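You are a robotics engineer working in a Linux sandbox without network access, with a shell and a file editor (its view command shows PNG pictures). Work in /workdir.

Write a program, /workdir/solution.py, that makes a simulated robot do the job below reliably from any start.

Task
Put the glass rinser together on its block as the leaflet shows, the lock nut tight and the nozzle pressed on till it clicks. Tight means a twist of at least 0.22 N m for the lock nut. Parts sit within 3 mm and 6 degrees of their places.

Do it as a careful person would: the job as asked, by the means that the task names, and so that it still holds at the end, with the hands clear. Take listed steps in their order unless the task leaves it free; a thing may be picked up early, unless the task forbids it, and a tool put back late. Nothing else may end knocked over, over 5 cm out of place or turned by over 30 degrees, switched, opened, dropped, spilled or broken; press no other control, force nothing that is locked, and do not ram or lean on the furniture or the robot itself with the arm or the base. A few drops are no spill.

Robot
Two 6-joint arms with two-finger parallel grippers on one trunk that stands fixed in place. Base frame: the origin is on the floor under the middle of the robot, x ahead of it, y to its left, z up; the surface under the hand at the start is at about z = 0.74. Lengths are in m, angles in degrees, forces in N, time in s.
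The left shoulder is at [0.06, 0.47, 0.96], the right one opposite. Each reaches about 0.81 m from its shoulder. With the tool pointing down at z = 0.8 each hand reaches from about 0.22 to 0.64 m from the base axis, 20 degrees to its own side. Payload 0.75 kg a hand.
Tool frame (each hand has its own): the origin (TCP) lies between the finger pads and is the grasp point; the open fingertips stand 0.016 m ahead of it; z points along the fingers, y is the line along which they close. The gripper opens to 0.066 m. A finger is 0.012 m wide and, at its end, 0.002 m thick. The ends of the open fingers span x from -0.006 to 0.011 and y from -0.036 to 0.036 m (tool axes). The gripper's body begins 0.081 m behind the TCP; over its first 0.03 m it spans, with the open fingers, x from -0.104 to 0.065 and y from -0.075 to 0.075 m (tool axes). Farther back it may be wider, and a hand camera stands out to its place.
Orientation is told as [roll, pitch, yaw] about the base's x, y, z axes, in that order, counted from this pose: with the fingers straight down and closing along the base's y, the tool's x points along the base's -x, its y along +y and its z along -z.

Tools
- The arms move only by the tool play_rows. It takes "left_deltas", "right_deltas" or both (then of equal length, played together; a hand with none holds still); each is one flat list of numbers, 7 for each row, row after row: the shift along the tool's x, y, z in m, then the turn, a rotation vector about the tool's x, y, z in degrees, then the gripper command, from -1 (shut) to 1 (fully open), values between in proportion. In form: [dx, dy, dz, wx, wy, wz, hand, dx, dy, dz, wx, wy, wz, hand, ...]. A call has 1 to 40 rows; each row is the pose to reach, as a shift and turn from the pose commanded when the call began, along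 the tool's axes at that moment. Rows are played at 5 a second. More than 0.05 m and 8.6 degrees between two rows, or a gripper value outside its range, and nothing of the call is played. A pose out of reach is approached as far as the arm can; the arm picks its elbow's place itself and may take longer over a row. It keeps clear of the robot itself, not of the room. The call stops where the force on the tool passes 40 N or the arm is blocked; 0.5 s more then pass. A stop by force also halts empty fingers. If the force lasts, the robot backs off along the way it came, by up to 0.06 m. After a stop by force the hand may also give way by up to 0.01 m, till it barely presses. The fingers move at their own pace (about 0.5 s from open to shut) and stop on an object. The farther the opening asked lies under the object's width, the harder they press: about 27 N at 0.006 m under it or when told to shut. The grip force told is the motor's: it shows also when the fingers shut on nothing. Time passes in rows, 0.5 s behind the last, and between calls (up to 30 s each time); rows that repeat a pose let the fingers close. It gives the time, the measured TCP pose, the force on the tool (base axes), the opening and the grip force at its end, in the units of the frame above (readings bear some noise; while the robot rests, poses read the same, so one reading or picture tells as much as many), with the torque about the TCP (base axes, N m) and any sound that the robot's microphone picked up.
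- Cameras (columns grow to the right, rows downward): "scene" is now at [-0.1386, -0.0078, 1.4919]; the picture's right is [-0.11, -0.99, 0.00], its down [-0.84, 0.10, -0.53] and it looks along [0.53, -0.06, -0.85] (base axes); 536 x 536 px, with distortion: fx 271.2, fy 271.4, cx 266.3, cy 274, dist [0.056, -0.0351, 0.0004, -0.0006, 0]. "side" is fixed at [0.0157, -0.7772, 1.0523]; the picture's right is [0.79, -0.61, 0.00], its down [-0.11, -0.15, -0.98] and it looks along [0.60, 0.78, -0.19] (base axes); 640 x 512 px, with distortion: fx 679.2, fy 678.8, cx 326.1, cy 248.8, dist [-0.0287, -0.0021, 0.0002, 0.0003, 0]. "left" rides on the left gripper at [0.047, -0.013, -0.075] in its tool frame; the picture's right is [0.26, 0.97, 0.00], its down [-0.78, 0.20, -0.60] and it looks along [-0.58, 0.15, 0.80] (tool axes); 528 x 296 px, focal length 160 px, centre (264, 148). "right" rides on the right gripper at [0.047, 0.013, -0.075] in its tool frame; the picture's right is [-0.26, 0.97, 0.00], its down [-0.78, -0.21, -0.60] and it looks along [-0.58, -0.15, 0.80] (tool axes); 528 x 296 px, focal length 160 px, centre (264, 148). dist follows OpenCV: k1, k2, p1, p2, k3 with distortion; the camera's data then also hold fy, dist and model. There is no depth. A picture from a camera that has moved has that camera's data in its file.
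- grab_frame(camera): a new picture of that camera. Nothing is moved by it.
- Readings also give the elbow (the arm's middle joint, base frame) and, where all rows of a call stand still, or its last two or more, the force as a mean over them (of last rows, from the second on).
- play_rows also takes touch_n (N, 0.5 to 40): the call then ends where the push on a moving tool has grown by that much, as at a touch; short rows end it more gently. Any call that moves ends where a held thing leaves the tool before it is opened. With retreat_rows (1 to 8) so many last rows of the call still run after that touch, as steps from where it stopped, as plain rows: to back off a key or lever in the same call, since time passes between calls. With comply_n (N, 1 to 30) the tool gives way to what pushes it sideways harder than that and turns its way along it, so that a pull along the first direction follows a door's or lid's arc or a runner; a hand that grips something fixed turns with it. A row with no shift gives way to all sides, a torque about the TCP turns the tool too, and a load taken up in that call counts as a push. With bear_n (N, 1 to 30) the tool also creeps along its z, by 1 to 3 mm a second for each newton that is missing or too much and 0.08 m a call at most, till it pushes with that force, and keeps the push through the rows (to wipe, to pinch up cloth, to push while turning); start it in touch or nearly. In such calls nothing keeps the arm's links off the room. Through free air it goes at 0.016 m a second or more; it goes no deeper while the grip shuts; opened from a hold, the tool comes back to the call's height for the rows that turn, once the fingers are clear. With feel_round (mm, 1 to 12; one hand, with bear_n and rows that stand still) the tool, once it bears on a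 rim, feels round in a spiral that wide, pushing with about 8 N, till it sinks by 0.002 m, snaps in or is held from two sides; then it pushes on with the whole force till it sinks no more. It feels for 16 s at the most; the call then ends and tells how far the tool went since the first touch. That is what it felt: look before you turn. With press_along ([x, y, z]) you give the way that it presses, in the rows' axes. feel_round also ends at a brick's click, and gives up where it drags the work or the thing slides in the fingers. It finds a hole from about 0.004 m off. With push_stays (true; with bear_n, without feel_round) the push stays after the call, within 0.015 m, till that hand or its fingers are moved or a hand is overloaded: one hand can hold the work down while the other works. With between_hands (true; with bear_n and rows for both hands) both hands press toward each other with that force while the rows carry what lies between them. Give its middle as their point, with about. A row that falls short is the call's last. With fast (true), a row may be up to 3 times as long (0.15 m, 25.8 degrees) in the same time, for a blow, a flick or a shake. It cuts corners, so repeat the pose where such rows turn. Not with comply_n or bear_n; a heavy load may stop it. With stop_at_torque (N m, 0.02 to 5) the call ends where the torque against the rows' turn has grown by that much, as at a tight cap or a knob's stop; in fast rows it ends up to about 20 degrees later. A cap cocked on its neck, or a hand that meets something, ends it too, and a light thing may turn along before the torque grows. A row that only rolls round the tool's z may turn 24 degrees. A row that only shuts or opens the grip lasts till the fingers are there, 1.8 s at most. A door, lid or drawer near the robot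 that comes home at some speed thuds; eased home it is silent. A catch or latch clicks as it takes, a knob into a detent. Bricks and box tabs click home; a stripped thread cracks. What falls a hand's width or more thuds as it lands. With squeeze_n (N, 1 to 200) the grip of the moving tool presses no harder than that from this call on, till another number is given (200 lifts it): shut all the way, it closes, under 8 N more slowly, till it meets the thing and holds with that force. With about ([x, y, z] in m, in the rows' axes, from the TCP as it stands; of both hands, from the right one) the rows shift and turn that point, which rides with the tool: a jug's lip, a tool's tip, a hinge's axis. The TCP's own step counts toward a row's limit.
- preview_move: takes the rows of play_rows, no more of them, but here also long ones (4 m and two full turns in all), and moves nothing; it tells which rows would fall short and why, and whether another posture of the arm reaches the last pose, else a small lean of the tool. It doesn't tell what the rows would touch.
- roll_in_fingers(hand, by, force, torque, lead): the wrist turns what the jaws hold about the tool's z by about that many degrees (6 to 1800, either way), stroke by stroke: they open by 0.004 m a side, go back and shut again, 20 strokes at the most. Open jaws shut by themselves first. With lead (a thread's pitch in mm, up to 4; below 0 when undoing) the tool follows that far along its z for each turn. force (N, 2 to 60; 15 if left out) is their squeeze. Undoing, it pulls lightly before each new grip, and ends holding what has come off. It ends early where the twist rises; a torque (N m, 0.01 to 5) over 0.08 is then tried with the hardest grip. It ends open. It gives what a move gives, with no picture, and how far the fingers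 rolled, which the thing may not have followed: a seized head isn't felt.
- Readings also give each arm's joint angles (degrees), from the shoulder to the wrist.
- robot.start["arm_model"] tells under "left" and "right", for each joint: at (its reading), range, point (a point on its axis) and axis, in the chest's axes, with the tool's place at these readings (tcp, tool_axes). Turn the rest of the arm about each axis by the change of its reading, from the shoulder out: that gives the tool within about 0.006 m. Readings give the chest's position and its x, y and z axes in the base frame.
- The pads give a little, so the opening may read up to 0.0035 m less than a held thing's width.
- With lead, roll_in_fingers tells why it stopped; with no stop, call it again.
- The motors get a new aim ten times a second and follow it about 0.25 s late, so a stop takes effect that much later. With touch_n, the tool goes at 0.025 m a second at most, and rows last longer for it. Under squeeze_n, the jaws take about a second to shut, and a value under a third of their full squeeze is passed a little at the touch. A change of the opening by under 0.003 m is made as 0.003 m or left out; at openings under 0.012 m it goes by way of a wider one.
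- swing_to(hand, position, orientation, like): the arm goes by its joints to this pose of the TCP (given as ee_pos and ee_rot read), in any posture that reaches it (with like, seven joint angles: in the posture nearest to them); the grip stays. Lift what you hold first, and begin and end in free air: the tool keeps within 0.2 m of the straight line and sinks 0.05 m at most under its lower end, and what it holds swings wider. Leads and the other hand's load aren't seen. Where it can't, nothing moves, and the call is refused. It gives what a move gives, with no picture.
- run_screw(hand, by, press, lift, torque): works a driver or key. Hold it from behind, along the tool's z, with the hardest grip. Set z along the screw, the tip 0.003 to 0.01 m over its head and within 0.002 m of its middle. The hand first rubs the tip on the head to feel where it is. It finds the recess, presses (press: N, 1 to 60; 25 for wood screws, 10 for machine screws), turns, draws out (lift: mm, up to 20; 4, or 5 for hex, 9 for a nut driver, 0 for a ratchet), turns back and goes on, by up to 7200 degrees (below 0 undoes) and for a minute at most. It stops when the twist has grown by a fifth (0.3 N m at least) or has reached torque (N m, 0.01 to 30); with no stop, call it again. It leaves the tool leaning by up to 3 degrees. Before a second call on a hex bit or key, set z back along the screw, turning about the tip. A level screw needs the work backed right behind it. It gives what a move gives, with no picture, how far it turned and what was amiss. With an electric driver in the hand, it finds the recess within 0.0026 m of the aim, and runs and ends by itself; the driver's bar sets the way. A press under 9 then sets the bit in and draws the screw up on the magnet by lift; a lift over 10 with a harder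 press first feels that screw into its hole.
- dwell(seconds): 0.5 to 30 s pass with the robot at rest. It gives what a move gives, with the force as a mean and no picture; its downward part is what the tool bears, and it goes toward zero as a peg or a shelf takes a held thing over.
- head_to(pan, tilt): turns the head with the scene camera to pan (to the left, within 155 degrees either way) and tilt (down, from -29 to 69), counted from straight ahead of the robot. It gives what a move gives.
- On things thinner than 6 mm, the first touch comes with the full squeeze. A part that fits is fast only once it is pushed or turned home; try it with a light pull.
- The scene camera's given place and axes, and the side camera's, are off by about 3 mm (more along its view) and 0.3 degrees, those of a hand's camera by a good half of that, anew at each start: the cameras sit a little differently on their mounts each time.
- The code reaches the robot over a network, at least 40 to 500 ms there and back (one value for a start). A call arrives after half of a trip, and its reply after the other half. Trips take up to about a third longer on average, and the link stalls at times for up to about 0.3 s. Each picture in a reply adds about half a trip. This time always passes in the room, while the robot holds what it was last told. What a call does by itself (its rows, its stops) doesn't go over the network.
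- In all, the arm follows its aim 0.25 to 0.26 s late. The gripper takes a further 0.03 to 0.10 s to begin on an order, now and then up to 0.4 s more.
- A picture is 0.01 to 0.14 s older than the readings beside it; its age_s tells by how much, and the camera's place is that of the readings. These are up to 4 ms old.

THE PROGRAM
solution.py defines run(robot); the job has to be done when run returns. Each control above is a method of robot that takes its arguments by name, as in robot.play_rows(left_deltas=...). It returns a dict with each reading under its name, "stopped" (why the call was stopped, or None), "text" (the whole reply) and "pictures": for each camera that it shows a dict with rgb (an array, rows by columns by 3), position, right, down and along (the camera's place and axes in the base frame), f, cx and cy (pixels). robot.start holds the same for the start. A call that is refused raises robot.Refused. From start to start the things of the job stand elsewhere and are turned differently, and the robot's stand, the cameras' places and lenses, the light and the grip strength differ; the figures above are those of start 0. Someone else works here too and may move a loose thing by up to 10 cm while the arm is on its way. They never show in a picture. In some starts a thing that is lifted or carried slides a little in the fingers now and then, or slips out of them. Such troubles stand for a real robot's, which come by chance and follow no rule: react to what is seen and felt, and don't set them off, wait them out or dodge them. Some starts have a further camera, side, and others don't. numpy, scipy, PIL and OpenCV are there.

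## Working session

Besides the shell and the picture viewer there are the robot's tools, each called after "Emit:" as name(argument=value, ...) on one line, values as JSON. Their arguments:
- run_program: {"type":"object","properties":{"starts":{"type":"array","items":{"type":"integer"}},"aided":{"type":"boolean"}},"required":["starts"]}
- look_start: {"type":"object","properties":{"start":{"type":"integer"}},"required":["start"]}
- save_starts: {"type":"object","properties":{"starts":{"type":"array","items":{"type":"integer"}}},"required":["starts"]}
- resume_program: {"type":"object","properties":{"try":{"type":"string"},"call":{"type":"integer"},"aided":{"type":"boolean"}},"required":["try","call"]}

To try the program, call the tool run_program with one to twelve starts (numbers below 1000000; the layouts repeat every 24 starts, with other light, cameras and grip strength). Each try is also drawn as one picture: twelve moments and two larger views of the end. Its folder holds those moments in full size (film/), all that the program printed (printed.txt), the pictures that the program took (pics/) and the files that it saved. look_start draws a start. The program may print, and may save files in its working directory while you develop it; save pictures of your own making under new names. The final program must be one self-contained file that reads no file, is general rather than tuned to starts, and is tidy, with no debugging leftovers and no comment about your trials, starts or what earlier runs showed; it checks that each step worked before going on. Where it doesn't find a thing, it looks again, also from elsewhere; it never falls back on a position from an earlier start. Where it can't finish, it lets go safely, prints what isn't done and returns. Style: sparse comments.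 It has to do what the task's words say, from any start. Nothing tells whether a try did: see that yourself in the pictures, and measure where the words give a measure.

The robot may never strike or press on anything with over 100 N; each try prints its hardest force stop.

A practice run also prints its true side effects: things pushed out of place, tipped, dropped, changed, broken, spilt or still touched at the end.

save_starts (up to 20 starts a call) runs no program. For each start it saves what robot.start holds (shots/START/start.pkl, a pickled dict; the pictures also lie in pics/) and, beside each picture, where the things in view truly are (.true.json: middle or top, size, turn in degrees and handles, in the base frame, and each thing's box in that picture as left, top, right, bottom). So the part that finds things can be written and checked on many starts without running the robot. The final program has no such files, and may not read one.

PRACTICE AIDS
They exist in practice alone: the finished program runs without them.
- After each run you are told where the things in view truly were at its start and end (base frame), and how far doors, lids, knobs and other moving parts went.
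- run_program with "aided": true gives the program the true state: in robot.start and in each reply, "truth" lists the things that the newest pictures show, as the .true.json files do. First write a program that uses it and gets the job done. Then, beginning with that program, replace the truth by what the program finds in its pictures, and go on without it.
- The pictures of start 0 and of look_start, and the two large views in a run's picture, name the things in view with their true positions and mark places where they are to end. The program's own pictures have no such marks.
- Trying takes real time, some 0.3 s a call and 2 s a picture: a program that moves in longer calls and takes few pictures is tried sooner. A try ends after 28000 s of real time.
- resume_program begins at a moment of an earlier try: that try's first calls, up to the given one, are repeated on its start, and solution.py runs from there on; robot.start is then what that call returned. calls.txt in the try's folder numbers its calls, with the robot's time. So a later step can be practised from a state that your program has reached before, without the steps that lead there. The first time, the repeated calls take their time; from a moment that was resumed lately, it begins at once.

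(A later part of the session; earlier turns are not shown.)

Emit:
run_program(starts=[84,85,86,87,88,89,90,91,92,93,94,95], aided=true)

```text
start 84: the program ran to its end; ended at 455 s after 167 calls; force stops 0; side effects: none; picture: runs/040_start84/film.png
truly, at the start (base frame, m): holding block middle [0.496, -0.068, 0.76], turned -85.0 degrees; valve body middle [0.454, 0.323, 0.765], turned -111.0 degrees; valve ball middle [0.492, 0.159, 0.75], turned 134.0 degrees; valve spring middle [0.563, 0.229, 0.753], turned 156.0 degrees; plunger middle [0.527, 0.314, 0.767], turned 16.0 degrees; rubber seal middle [0.538, 0.157, 0.755], turned -90.0 degrees; drip dish middle [0.593, -0.315, 0.754], turned -90.0 degrees; fibre washer middle [0.538, 0.079, 0.754], turned -90.0 degrees; rubber boot middle [0.511, 0.259, 0.752], turned -90.0 degrees; press star middle [0.472, -0.223, 0.76], turned -90.0 degrees; lock nut middle [0.648, 0.216, 0.75], turned 85.0 degrees; spray nozzle middle [0.463, -0.335, 0.756], turned -90.0 degrees; parts tray middle [0.538, 0.155, 0.748], turned -90.0 degrees; parts tray middle [0.538, -0.275, 0.751], turned -90.0 degrees
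truly, at the end (base frame, m): holding block middle [0.345, 0.004, 0.76], turned -85.0 degrees; valve body middle [0.362, 0.197, 0.759], turned -74.0 degrees; valve ball middle [0.492, 0.159, 0.75], turned 134.0 degrees; valve spring middle [0.563, 0.229, 0.753], turned 156.0 degrees; plunger middle [0.527, 0.314, 0.767], turned 16.0 degrees; rubber seal middle [0.538, 0.157, 0.755], turned -90.0 degrees; drip dish middle [0.593, -0.315, 0.754], turned -90.0 degrees; fibre washer middle [0.538, 0.079, 0.754], turned -90.0 degrees; rubber boot middle [0.511, 0.259, 0.752], turned -90.0 degrees; press star middle [0.472, -0.223, 0.76], turned -90.0 degrees; lock nut middle [0.648, 0.216, 0.75], turned 85.0 degrees; spray nozzle middle [0.463, -0.335, 0.756], turned -90.0 degrees; parts tray middle [0.538, -0.275, 0.751], turned -90.0 degrees; parts tray middle [0.538, 0.155, 0.748], turned -90.0 degrees
Stopped: the body is not in the fingers. Not done: fit the body, fit the ball, fit the spring, fit the plunger, fit the seal, fit the dish, fit the washer, fit the nut, tighten the nut, fit the boot, seat the boot, fit the star, fit the nozzle, stand the nozzle upright, put the block back

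start 85: the program ran to its end; ended at 1296 s after 597 calls; force stops 0; side effects: none; picture: runs/040_start85/film.png
truly, at the start (base frame, m): holding block middle [0.489, -0.062, 0.76], turned -81.0 degrees; valve body middle [0.403, 0.316, 0.765], turned 1.0 degrees; valve ball middle [0.453, 0.308, 0.746], turned -164.0 degrees; valve spring middle [0.416, 0.249, 0.753], turned 47.0 degrees; plunger middle [0.547, 0.323, 0.767], turned -56.0 degrees; rubber seal middle [0.538, 0.157, 0.755], turned -90.0 degrees; drip dish middle [0.593, -0.315, 0.754], turned -90.0 degrees; fibre washer middle [0.538, 0.079, 0.754], turned -90.0 degrees; rubber boot middle [0.486, 0.225, 0.752], turned 43.0 degrees; press star middle [0.472, -0.223, 0.76], turned -90.0 degrees; lock nut middle [0.61, 0.133, 0.75], turned -108.0 degrees; spray nozzle middle [0.463, -0.335, 0.756], turned -90.0 degrees; parts tray middle [0.538, -0.275, 0.751], turned -90.0 degrees; parts tray middle [0.538, 0.155, 0.748], turned -90.0 degrees
truly, at the end (base frame, m): holding block middle [0.476, -0.057, 0.76], turned -95.0 degrees; valve body middle [0.475, -0.056, 0.791], turned -35.0 degrees; valve ball middle [0.474, -0.056, 0.776], turned 136.0 degrees; valve spring middle [0.475, -0.057, 0.791], turned 28.0 degrees; plunger middle [0.476, -0.057, 0.827], turned -65.0 degrees; rubber seal middle [0.476, -0.057, 0.798], turned -158.0 degrees; drip dish middle [0.475, -0.057, 0.81], turned -60.0 degrees; fibre washer middle [0.476, -0.057, 0.805], turned -70.0 degrees; rubber boot middle [0.476, -0.057, 0.824], turned 24.0 degrees; press star middle [0.477, -0.061, 0.839], turned -77.0 degrees; lock nut middle [0.475, -0.056, 0.813], turned -156.0 degrees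; spray nozzle middle [0.477, -0.058, 0.856], turned -44.0 degrees; parts tray middle [0.538, -0.275, 0.751], turned -90.0 degrees; parts tray middle [0.538, 0.155, 0.748], turned -90.0 degrees

start 86: the program ran to its end; ended at 2012 s after 1026 calls; force stops 0; side effects: none; picture: runs/040_start86/film.png
truly, at the start (base frame, m): holding block middle [0.498, 0.085, 0.76], turned -93.0 degrees; valve body middle [0.452, 0.253, 0.769], turned -61.0 degrees; valve ball middle [0.586, 0.354, 0.75], turned -179.0 degrees; valve spring middle [0.62, 0.327, 0.753], turned -69.0 degrees; plunger middle [0.648, 0.457, 0.747], turned 178.0 degrees; rubber seal middle [0.538, 0.307, 0.755], turned -90.0 degrees; drip dish middle [0.585, -0.163, 0.754], turned -89.0 degrees; fibre washer middle [0.538, 0.229, 0.754], turned -90.0 degrees; rubber boot middle [0.503, 0.378, 0.752], turned 155.0 degrees; press star middle [0.462, -0.074, 0.76], turned -89.0 degrees; lock nut middle [0.639, 0.28, 0.75], turned 101.0 degrees; spray nozzle middle [0.456, -0.186, 0.756], turned -89.0 degrees; parts tray middle [0.529, -0.124, 0.751], turned -89.0 degrees; parts tray middle [0.538, 0.305, 0.748], turned -90.0 degrees
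truly, at the end (base frame, m): holding block middle [0.475, 0.076, 0.76], turned -76.0 degrees; valve body middle [0.475, 0.076, 0.791], turned -77.0 degrees; valve ball middle [0.474, 0.077, 0.776], turned 150.0 degrees; valve spring middle [0.475, 0.077, 0.791], turned 133.0 degrees; plunger middle [0.476, 0.076, 0.827], turned -46.0 degrees; rubber seal middle [0.475, 0.077, 0.798], turned -160.0 degrees; drip dish middle [0.475, 0.076, 0.81], turned -48.0 degrees; fibre washer middle [0.475, 0.077, 0.805], turned -73.0 degrees; rubber boot middle [0.476, 0.076, 0.827], turned 92.0 degrees; press star middle [0.477, 0.071, 0.839], turned -80.0 degrees; lock nut middle [0.475, 0.076, 0.813], turned 33.0 degrees; spray nozzle middle [0.477, 0.074, 0.856], turned -62.0 degrees; parts tray middle [0.538, 0.305, 0.748], turned -90.0 degrees; parts tray middle [0.531, -0.126, 0.751], turned -88.0 degrees

start 87: the program ran to its end; ended at 772 s after 348 calls; force stops 0; side effects: none; picture: runs/040_start87/film.png
truly, at the start (base frame, m): holding block middle [0.487, -0.057, 0.76], turned -90.0 degrees; valve body middle [0.458, 0.323, 0.765], turned -132.0 degrees; valve ball middle [0.605, 0.219, 0.75], turned 35.0 degrees; valve spring middle [0.52, 0.262, 0.753], turned 34.0 degrees; plunger middle [0.64, 0.323, 0.767], turned -133.0 degrees; rubber seal middle [0.538, 0.157, 0.755], turned -90.0 degrees; drip dish middle [0.583, -0.326, 0.754], turned -96.0 degrees; fibre washer middle [0.538, 0.079, 0.754], turned -90.0 degrees; rubber boot middle [0.624, 0.09, 0.752], turned -174.0 degrees; press star middle [0.471, -0.223, 0.76], turned -96.0 degrees; lock nut middle [0.55, 0.311, 0.746], turned 80.0 degrees; spray nozzle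 middle [0.451, -0.333, 0.756], turned -96.0 degrees; parts tray middle [0.532, -0.281, 0.751], turned -96.0 degrees; parts tray middle [0.538, 0.155, 0.748], turned -90.0 degrees
truly, at the end (base frame, m): holding block middle [0.339, 0.004, 0.76], turned -95.0 degrees; valve body middle [0.339, 0.003, 0.791], turned -154.0 degrees; valve ball middle [0.341, 0.003, 0.776], turned 7.0 degrees; valve spring middle [0.339, 0.003, 0.791], turned 72.0 degrees; plunger middle [0.338, 0.004, 0.827], turned 173.0 degrees; rubber seal middle [0.34, 0.002, 0.812], turned -155.0 degrees; drip dish middle [0.583, -0.326, 0.754], turned -96.0 degrees; fibre washer middle [0.538, 0.079, 0.754], turned -90.0 degrees; rubber boot middle [0.624, 0.09, 0.752], turned -174.0 degrees; press star middle [0.471, -0.223, 0.76], turned -96.0 degrees; lock nut middle [0.55, 0.311, 0.746], turned 80.0 degrees; spray nozzle middle [0.451, -0.333, 0.756], turned -96.0 degrees; parts tray middle [0.532, -0.281, 0.751], turned -96.0 degrees; parts tray middle [0.538, 0.155, 0.748], turned -90.0 degrees
Stopped: the seal is nowhere to be seen. Not done: fit the seal, fit the dish, fit the washer, fit the nut, tighten the nut, fit the boot, seat the boot, fit the star, fit the nozzle, stand the nozzle upright, put the block back

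start 88: the program ran to its end; ended at 1506 s after 703 calls; force stops 0; side effects: none; picture: runs/040_start88/film.png
truly, at the start (base frame, m): holding block middle [0.581, 0.037, 0.76], turned 169.0 degrees; valve body middle [0.578, 0.417, 0.765], turned 160.0 degrees; valve spring middle [0.491, 0.226, 0.753], turned -122.0 degrees; plunger middle [0.425, 0.327, 0.771], turned -116.0 degrees; rubber seal middle [0.538, 0.257, 0.755], turned -90.0 degrees; drip dish middle [0.593, -0.215, 0.754], turned -90.0 degrees; fibre washer middle [0.538, 0.179, 0.754], turned -90.0 degrees; rubber boot middle [0.58, 0.335, 0.752], turned 145.0 degrees; press star middle [0.472, -0.123, 0.76], turned -90.0 degrees; lock nut middle [0.62, 0.249, 0.75], turned 170.0 degrees; spray nozzle middle [0.463, -0.235, 0.756], turned -90.0 degrees; parts tray middle [0.538, -0.175, 0.751], turned -90.0 degrees
truly, at the end (base frame, m): holding block middle [0.561, 0.019, 0.76], turned 147.0 degrees; valve body middle [0.56, 0.019, 0.791], turned 87.0 degrees; valve spring middle [0.561, 0.019, 0.791], turned 103.0 degrees; plunger middle [0.559, 0.018, 0.827], turned 117.0 degrees; rubber seal middle [0.56, 0.018, 0.798], turned -155.0 degrees; drip dish middle [0.56, 0.018, 0.81], turned -58.0 degrees; fibre washer middle [0.56, 0.018, 0.805], turned -56.0 degrees; rubber boot middle [0.559, 0.018, 0.827], turned 97.0 degrees; press star middle [0.559, 0.014, 0.839], turned -67.0 degrees; lock nut middle [0.56, 0.019, 0.813], turned 118.0 degrees; spray nozzle middle [0.558, 0.017, 0.856], turned -62.0 degrees; parts tray middle [0.537, 0.255, 0.748], turned -90.0 degrees; parts tray middle [0.538, -0.175, 0.751], turned -90.0 degrees

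start 89: the program ran to its end; ended at 1177 s after 592 calls; force stops 0; side effects: none; picture: runs/040_start89/film.png
truly, at the start (base frame, m): holding block middle [0.503, -0.06, 0.76], turned -78.0 degrees; valve body middle [0.532, 0.326, 0.765], turned -85.0 degrees; valve ball middle [0.486, 0.089, 0.75], turned 75.0 degrees; valve spring middle [0.625, 0.262, 0.753], turned 5.0 degrees; plunger middle [0.663, 0.089, 0.771], turned -90.0 degrees; rubber seal middle [0.538, 0.157, 0.755], turned -90.0 degrees; drip dish middle [0.602, -0.32, 0.754], turned -91.0 degrees; fibre washer middle [0.538, 0.079, 0.754], turned -90.0 degrees; rubber boot middle [0.577, 0.254, 0.752], turned -125.0 degrees; press star middle [0.482, -0.227, 0.76], turned -91.0 degrees; lock nut middle [0.62, 0.161, 0.75], turned 137.0 degrees; spray nozzle middle [0.472, -0.338, 0.756], turned -91.0 degrees; parts tray middle [0.548, -0.279, 0.751], turned -91.0 degrees; parts tray middle [0.538, 0.155, 0.748], turned -90.0 degrees
truly, at the end (base frame, m): holding block middle [0.476, -0.044, 0.76], turned -119.0 degrees; valve body middle [0.476, -0.044, 0.791], turned -116.0 degrees; valve ball middle [0.476, -0.043, 0.776], turned 38.0 degrees; valve spring middle [0.476, -0.044, 0.791], turned 1.0 degrees; plunger middle [0.476, -0.045, 0.827], turned -147.0 degrees; rubber seal middle [0.475, -0.044, 0.798], turned -90.0 degrees; drip dish middle [0.476, -0.044, 0.81], turned -61.0 degrees; fibre washer middle [0.476, -0.044, 0.805], turned -71.0 degrees; rubber boot middle [0.476, -0.044, 0.824], turned -125.0 degrees; press star middle [0.477, -0.049, 0.839], turned -60.0 degrees; lock nut middle [0.476, -0.044, 0.813], turned 91.0 degrees; spray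 nozzle middle [0.476, -0.047, 0.856], turned -56.0 degrees; parts tray middle [0.548, -0.279, 0.751], turned -91.0 degrees; parts tray middle [0.538, 0.155, 0.748], turned -90.0 degrees

start 90: the program ran to its end; ended at 1528 s after 828 calls; force stops 0; side effects: none; picture: runs/040_start90/film.png
truly, at the start (base frame, m): holding block middle [0.452, -0.068, 0.76], turned 83.0 degrees; valve body middle [0.468, 0.183, 0.769], turned 97.0 degrees; valve spring middle [0.412, 0.263, 0.753], turned 162.0 degrees; plunger middle [0.516, 0.295, 0.767], turned 116.0 degrees; rubber seal middle [0.538, 0.157, 0.755], turned -90.0 degrees; drip dish middle [0.593, -0.315, 0.754], turned -90.0 degrees; fibre washer middle [0.538, 0.079, 0.754], turned -90.0 degrees; rubber boot middle [0.651, 0.184, 0.752], turned -45.0 degrees; press star middle [0.472, -0.223, 0.76], turned -90.0 degrees; lock nut middle [0.615, 0.251, 0.75], turned 164.0 degrees; spray nozzle middle [0.463, -0.335, 0.756], turned -90.0 degrees; parts tray middle [0.538, -0.275, 0.751], turned -90.0 degrees; parts tray middle [0.538, 0.155, 0.748], turned -90.0 degrees
truly, at the end (base frame, m): holding block middle [0.347, 0.001, 0.76], turned 85.0 degrees; valve body middle [0.347, 0.001, 0.791], turned 85.0 degrees; valve spring middle [0.347, 0.002, 0.791], turned -140.0 degrees; plunger middle [0.348, 0.0, 0.827], turned 85.0 degrees; rubber seal middle [0.347, 0.001, 0.798], turned -149.0 degrees; drip dish middle [0.347, 0.0, 0.81], turned -49.0 degrees; fibre washer middle [0.348, 0.001, 0.805], turned -61.0 degrees; rubber boot middle [0.642, 0.234, 0.752], turned -42.0 degrees; press star middle [0.472, -0.223, 0.76], turned -90.0 degrees; lock nut middle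 [0.347, 0.001, 0.813], turned 170.0 degrees; spray nozzle middle [0.463, -0.335, 0.756], turned -90.0 degrees; parts tray middle [0.538, -0.275, 0.751], turned -90.0 degrees; parts tray middle [0.538, 0.155, 0.748], turned -90.0 degrees
Stopped: the boot is not in the fingers. Not done: seat the boot, fit the star, fit the nozzle, stand the nozzle upright, put the block back

start 91: the program ran to its end; ended at 1361 s after 644 calls; force stops 0; side effects: none; picture: runs/040_start91/film.png
truly, at the start (base frame, m): holding block middle [0.512, 0.045, 0.76], turned -90.0 degrees; valve body middle [0.651, 0.257, 0.769], turned 179.0 degrees; valve ball middle [0.448, 0.286, 0.75], turned -54.0 degrees; valve spring middle [0.497, 0.413, 0.749], turned 94.0 degrees; plunger middle [0.448, 0.411, 0.767], turned -119.0 degrees; rubber seal middle [0.538, 0.257, 0.755], turned -90.0 degrees; drip dish middle [0.593, -0.215, 0.754], turned -90.0 degrees; fibre washer middle [0.538, 0.179, 0.754], turned -90.0 degrees; rubber boot middle [0.58, 0.426, 0.748], turned -63.0 degrees; press star middle [0.472, -0.123, 0.76], turned -90.0 degrees; lock nut middle [0.62, 0.205, 0.75], turned -90.0 degrees; spray nozzle middle [0.463, -0.235, 0.756], turned -90.0 degrees; parts tray middle [0.538, 0.255, 0.748], turned -90.0 degrees; parts tray middle [0.538, -0.175, 0.751], turned -90.0 degrees
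truly, at the end (base frame, m): holding block middle [0.497, 0.037, 0.76], turned -76.0 degrees; valve body middle [0.496, 0.037, 0.791], turned 163.0 degrees; valve ball middle [0.495, 0.037, 0.776], turned -84.0 degrees; valve spring middle [0.497, 0.037, 0.791], turned 34.0 degrees; plunger middle [0.497, 0.037, 0.827], turned -167.0 degrees; rubber seal middle [0.496, 0.037, 0.798], turned -144.0 degrees; drip dish middle [0.496, 0.038, 0.81], turned -49.0 degrees; fibre washer middle [0.496, 0.037, 0.805], turned -59.0 degrees; rubber boot middle [0.497, 0.037, 0.827], turned -144.0 degrees; press star middle [0.502, 0.036, 0.839], turned -25.0 degrees; lock nut middle [0.496, 0.037, 0.813], turned -126.0 degrees; spray nozzle middle [0.499, 0.037, 0.856], turned -49.0 degrees; parts tray middle [0.538, 0.255, 0.748], turned -90.0 degrees; parts tray middle [0.538, -0.175, 0.751], turned -90.0 degrees

start 92: the program ran to its end; ended at 951 s after 436 calls; force stops 0; side effects: none; picture: runs/040_start92/film.png
truly, at the start (base frame, m): holding block middle [0.543, -0.016, 0.76], turned 169.0 degrees; valve body middle [0.458, 0.135, 0.769], turned -90.0 degrees; valve ball middle [0.458, 0.329, 0.758], turned -11.0 degrees; valve spring middle [0.421, 0.194, 0.753], turned -111.0 degrees; plunger middle [0.426, 0.274, 0.771], turned -5.0 degrees; rubber seal middle [0.538, 0.207, 0.755], turned -90.0 degrees; drip dish middle [0.593, -0.265, 0.754], turned -90.0 degrees; fibre washer middle [0.538, 0.129, 0.754], turned -90.0 degrees; rubber boot middle [0.623, 0.192, 0.752], turned -143.0 degrees; press star middle [0.472, -0.173, 0.76], turned -90.0 degrees; lock nut middle [0.611, 0.308, 0.75], turned 95.0 degrees; spray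 nozzle middle [0.463, -0.285, 0.756], turned -90.0 degrees; parts tray middle [0.538, 0.205, 0.748], turned -90.0 degrees; parts tray middle [0.538, -0.225, 0.751], turned -90.0 degrees
truly, at the end (base frame, m): holding block middle [0.342, -0.001, 0.76], turned 142.0 degrees; valve body middle [0.342, -0.001, 0.791], turned -97.0 degrees; valve ball middle [0.343, -0.002, 0.776], turned -66.0 degrees; valve spring middle [0.343, -0.001, 0.791], turned -156.0 degrees; plunger middle [0.343, 0.0, 0.827], turned -37.0 degrees; rubber seal middle [0.343, -0.002, 0.812], turned -78.0 degrees; drip dish middle [0.593, -0.265, 0.754], turned -90.0 degrees; fibre washer middle [0.538, 0.129, 0.754], turned -90.0 degrees; rubber boot middle [0.623, 0.192, 0.752], turned -143.0 degrees; press star middle [0.472, -0.173, 0.76], turned -90.0 degrees; lock nut middle [0.611, 0.308, 0.75], turned 95.0 degrees; spray nozzle middle [0.463, -0.285, 0.756], turned -90.0 degrees; parts tray middle [0.538, -0.225, 0.751], turned -90.0 degrees; parts tray middle [0.538, 0.205, 0.748], turned -90.0 degrees
Stopped: the seal is nowhere to be seen. Not done: fit the seal, fit the dish, fit the washer, fit the nut, tighten the nut, fit the boot, seat the boot, fit the star, fit the nozzle, stand the nozzle upright, put the block back

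start 93: the program ran to its end; ended at 959 s after 473 calls; force stops 0; side effects: none; picture: runs/040_start93/film.png
truly, at the start (base frame, m): holding block middle [0.502, -0.011, 0.76], turned -92.0 degrees; valve body middle [0.458, 0.135, 0.769], turned -90.0 degrees; valve ball middle [0.629, 0.276, 0.75], turned -70.0 degrees; valve spring middle [0.415, 0.224, 0.753], turned -108.0 degrees; plunger middle [0.498, 0.365, 0.767], turned -9.0 degrees; rubber seal middle [0.538, 0.207, 0.755], turned -90.0 degrees; drip dish middle [0.592, -0.272, 0.754], turned -95.0 degrees; fibre washer middle [0.538, 0.129, 0.754], turned -90.0 degrees; rubber boot middle [0.608, 0.212, 0.752], turned 78.0 degrees; press star middle [0.48, -0.17, 0.76], turned -95.0 degrees; lock nut middle [0.57, 0.367, 0.746], turned 172.0 degrees; spray nozzle middle [0.461, -0.28, 0.756], turned -95.0 degrees; parts tray middle [0.538, 0.205, 0.748], turned -90.0 degrees; parts tray middle [0.541, -0.227, 0.751], turned -95.0 degrees
truly, at the end (base frame, m): holding block middle [0.347, 0.001, 0.76], turned -96.0 degrees; valve body middle [0.346, 0.001, 0.791], turned -96.0 degrees; valve ball middle [0.348, 0.001, 0.776], turned -107.0 degrees; valve spring middle [0.347, 0.001, 0.791], turned -93.0 degrees; plunger middle [0.345, 0.001, 0.827], turned -62.0 degrees; rubber seal middle [0.345, 0.001, 0.798], turned -148.0 degrees; drip dish middle [0.345, 0.001, 0.81], turned -53.0 degrees; fibre washer middle [0.346, 0.0, 0.805], turned -57.0 degrees; rubber boot middle [0.608, 0.212, 0.752], turned 78.0 degrees; press star middle [0.48, -0.17, 0.76], turned -95.0 degrees; lock nut middle [0.571, 0.364, 0.746], turned 171.0 degrees; spray nozzle middle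 [0.461, -0.28, 0.756], turned -95.0 degrees; parts tray middle [0.541, -0.227, 0.751], turned -95.0 degrees; parts tray middle [0.538, 0.205, 0.748], turned -90.0 degrees
Stopped: the nut is not in the fingers. Not done: tighten the nut, fit the boot, seat the boot, fit the star, fit the nozzle, stand the nozzle upright, put the block back

start 94: the program ran to its end; ended at 1385 s after 718 calls; force stops 0; side effects: none; picture: runs/040_start94/film.png
truly, at the start (base frame, m): holding block middle [0.502, 0.041, 0.76], turned -97.0 degrees; valve body middle [0.458, 0.185, 0.769], turned -90.0 degrees; valve spring middle [0.419, 0.303, 0.753], turned -169.0 degrees; plunger middle [0.526, 0.319, 0.771], turned -163.0 degrees; rubber seal middle [0.538, 0.257, 0.755], turned -90.0 degrees; drip dish middle [0.593, -0.22, 0.754], turned -93.0 degrees; fibre washer middle [0.538, 0.179, 0.754], turned -90.0 degrees; rubber boot middle [0.562, 0.361, 0.752], turned 0.0 degrees; press star middle [0.477, -0.122, 0.76], turned -93.0 degrees; lock nut middle [0.626, 0.238, 0.75], turned -153.0 degrees; spray nozzle middle [0.463, -0.233, 0.756], turned -93.0 degrees; parts tray middle [0.538, 0.255, 0.748], turned -90.0 degrees; parts tray middle [0.541, -0.177, 0.751], turned -93.0 degrees
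truly, at the end (base frame, m): holding block middle [0.474, 0.024, 0.76], turned -91.0 degrees; valve body middle [0.473, 0.024, 0.791], turned -92.0 degrees; valve spring middle [0.473, 0.024, 0.791], turned 156.0 degrees; plunger middle [0.474, 0.024, 0.827], turned 177.0 degrees; rubber seal middle [0.473, 0.025, 0.798], turned -166.0 degrees; drip dish middle [0.474, 0.025, 0.81], turned -68.0 degrees; fibre washer middle [0.473, 0.024, 0.805], turned -75.0 degrees; rubber boot middle [0.474, 0.024, 0.827], turned 4.0 degrees; press star middle [0.477, 0.021, 0.839], turned -31.0 degrees; lock nut middle [0.473, 0.024, 0.813], turned 156.0 degrees; spray nozzle middle [0.475, 0.023, 0.856], turned -69.0 degrees; parts tray middle [0.538, 0.255, 0.748], turned -90.0 degrees; parts tray middle [0.541, -0.177, 0.751], turned -93.0 degrees

start 95: the program ran to its end; ended at 871 s after 466 calls; force stops 0; side effects: none; picture: runs/040_start95/film.png
truly, at the start (base frame, m): holding block middle [0.487, -0.006, 0.76], turned -85.0 degrees; valve body middle [0.423, 0.18, 0.769], turned 134.0 degrees; valve ball middle [0.657, 0.222, 0.75], turned 145.0 degrees; valve spring middle [0.477, 0.293, 0.753], turned -41.0 degrees; plunger middle [0.547, 0.366, 0.767], turned 88.0 degrees; rubber seal middle [0.538, 0.207, 0.755], turned -90.0 degrees; drip dish middle [0.591, -0.258, 0.754], turned -90.0 degrees; fibre washer middle [0.538, 0.129, 0.754], turned -90.0 degrees; rubber boot middle [0.601, 0.28, 0.752], turned 76.0 degrees; press star middle [0.47, -0.167, 0.76], turned -90.0 degrees; lock nut middle [0.598, 0.175, 0.75], turned -95.0 degrees; spray nozzle middle [0.461, -0.278, 0.756], turned -90.0 degrees; parts tray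 middle [0.538, 0.205, 0.748], turned -90.0 degrees; parts tray middle [0.536, -0.218, 0.751], turned -90.0 degrees
truly, at the end (base frame, m): holding block middle [0.338, 0.001, 0.76], turned -95.0 degrees; valve body middle [0.319, 0.216, 0.759], turned -131.0 degrees; valve ball middle [0.657, 0.222, 0.75], turned 145.0 degrees; valve spring middle [0.477, 0.293, 0.753], turned -40.0 degrees; plunger middle [0.547, 0.366, 0.767], turned 88.0 degrees; rubber seal middle [0.538, 0.207, 0.755], turned -90.0 degrees; drip dish middle [0.591, -0.258, 0.754], turned -90.0 degrees; fibre washer middle [0.538, 0.129, 0.754], turned -90.0 degrees; rubber boot middle [0.601, 0.28, 0.752], turned 76.0 degrees; press star middle [0.47, -0.167, 0.76], turned -90.0 degrees; lock nut middle [0.598, 0.175, 0.75], turned -95.0 degrees; spray nozzle middle [0.461, -0.278, 0.756], turned -90.0 degrees; parts tray middle [0.536, -0.218, 0.751], turned -90.0 degrees; parts tray middle [0.538, 0.205, 0.748], turned -90.0 degrees
Stopped: the body catches on the block. Not done: fit the body, fit the ball, fit the spring, fit the plunger, fit the seal, fit the dish, fit the washer, fit the nut, tighten the nut, fit the boot, seat the boot, fit the star, fit the nozzle, stand the nozzle upright, put the block back
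```

```bash
cd /workdir/dev; python3 sum.py 040 500
```

```text
== 84 (L12) wall 574 sim 455.2 | Stopped: the body is not in the fingers. Not done: fit the body, fit the ball, fit the spring, fit the plunger
   body ! 68 stopped in row 5 (left hand): the held thing left the tool; the com; body: stopped in row 5 (left hand): the held thing lef; body_held ! 89 stopped in row 12 (left hand): the held thing left the tool; the co; body_held: stopped in row 12 (left hand): the held thing le; body_held ! 109 left hand out of reach, approached as far as the arm can: row 33 (; body_held ! 111 left hand out of reach, approached as far as the arm can: row 7 (r; body_held ! 112 left hand out of reach, approached a
== 85 (L13) wall 1541 sim 1295.4 | 
   search x2; put_the_block_back ! 589 right hand out of reach, approached as far as the arm can: row 31 
== 86 (L14) wall 2521 sim 2011.7 | 
   nut ! 288 stopped in row 5 (left hand): the held thing left the tool; the co; nut: stopped in row 5 (left hand): the held thing lef; tighten_the_nut: no flats are to be felt x4; search x3; put_the_block_back ! 1018 left hand out of reach, approached as far as the arm can: row 31 
== 87 (L15) wall 886 sim 772.0 | Stopped: the seal is nowhere to be seen. Not done: fit the seal, fit the dish, fit the washer, fit the nut, ti
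   CAUGHT body x2; seal_held: the seal is not in its place; search x18
== 88 (L16) wall 1838 sim 1505.9 | 
   seat_the_boot: no flats are to be felt; put_the_block_back ! 695 left hand out of reach, approached as far as the arm can: row 31 (
== 89 (L17) wall 1460 sim 1177.2 | 
   CAUGHT plunger; moved? nozzle; search; put_the_block_back ! 584 right hand out of reach, approached as far as the arm can: row 30 
== 90 (L18) wall 1982 sim 1528.0 | Stopped: the boot is not in the fingers. Not done: seat the boot, fit the star, fit the nozzle, stand the nozz
   CAUGHT plunger; moved? nozzle; CAUGHT dish; tighten_the_nut: no flats are to be felt; boot: the boot has been moved; seat_the_boot: the boot is not in the fingers x5
== 91 (L19) wall 1622 sim 1360.7 | 
   CAUGHT body; seal_held: the seal is not in its place; seal_held+: the seal is not in its place; seal_held++: the seal is not in its place; search x2; put_the_block_back ! 636 left hand out of reach, approached as far as the arm can: row 31 (
== 92 (L20) wall 1056 sim 951.3 | Stopped: the seal is nowhere to be seen. Not done: fit the seal, fit the dish, fit the washer, fit the nut, ti
   body: the body has been moved; CAUGHT body x7; body_held: the body catches on the block; seal_held: the seal is not in its place; search x18
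== 93 (L21) wall 1208 sim 959.0 | Stopped: the nut is not in the fingers. Not done: tighten the nut, fit the boot, seat the boot, fit the star,
   CAUGHT dish x7; dish_held: the dish catches on the body; CAUGHT dish x3; nut ! 398 stopped in row 5 (left hand): the held thing left the tool; the co; nut: stopped in row 5 (left hand): the held thing lef; nut_held: the nut has slipped out; tighten_the_nut: the nut is not in the fingers x5
== 94 (L22) wall 1685 sim 1384.7 | 
   search; CAUGHT body x5; plunger_held: the plunger is not in its place; search; put_the_block_back ! 710 left hand out of reach, approached as far as the arm can: row 31 (
== 95 (L23) wall 1134 sim 870.9 | Stopped: the body catches on the block. Not done: fit the body, fit the ball, fit the spring, fit the plunger,
   body_held ! 70 stopped in row 10 (left hand): the held thing left the tool; the co; body_held: stopped in row 10 (left hand): the held thing le; body_held+ ! 101 left hand out of reach, approached as far as the arm can: row 3 (r; body_held+ ! 103 left hand out of reach, approached as far as the arm can: row 2 (r; body_held+ ! 105 left hand out of reach, approached as far as the arm can: row 2 (r; body_held+ ! 113 left hand out of reach, approached as far as the arm can: row 1 (r; CAUGHT body x7;
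```

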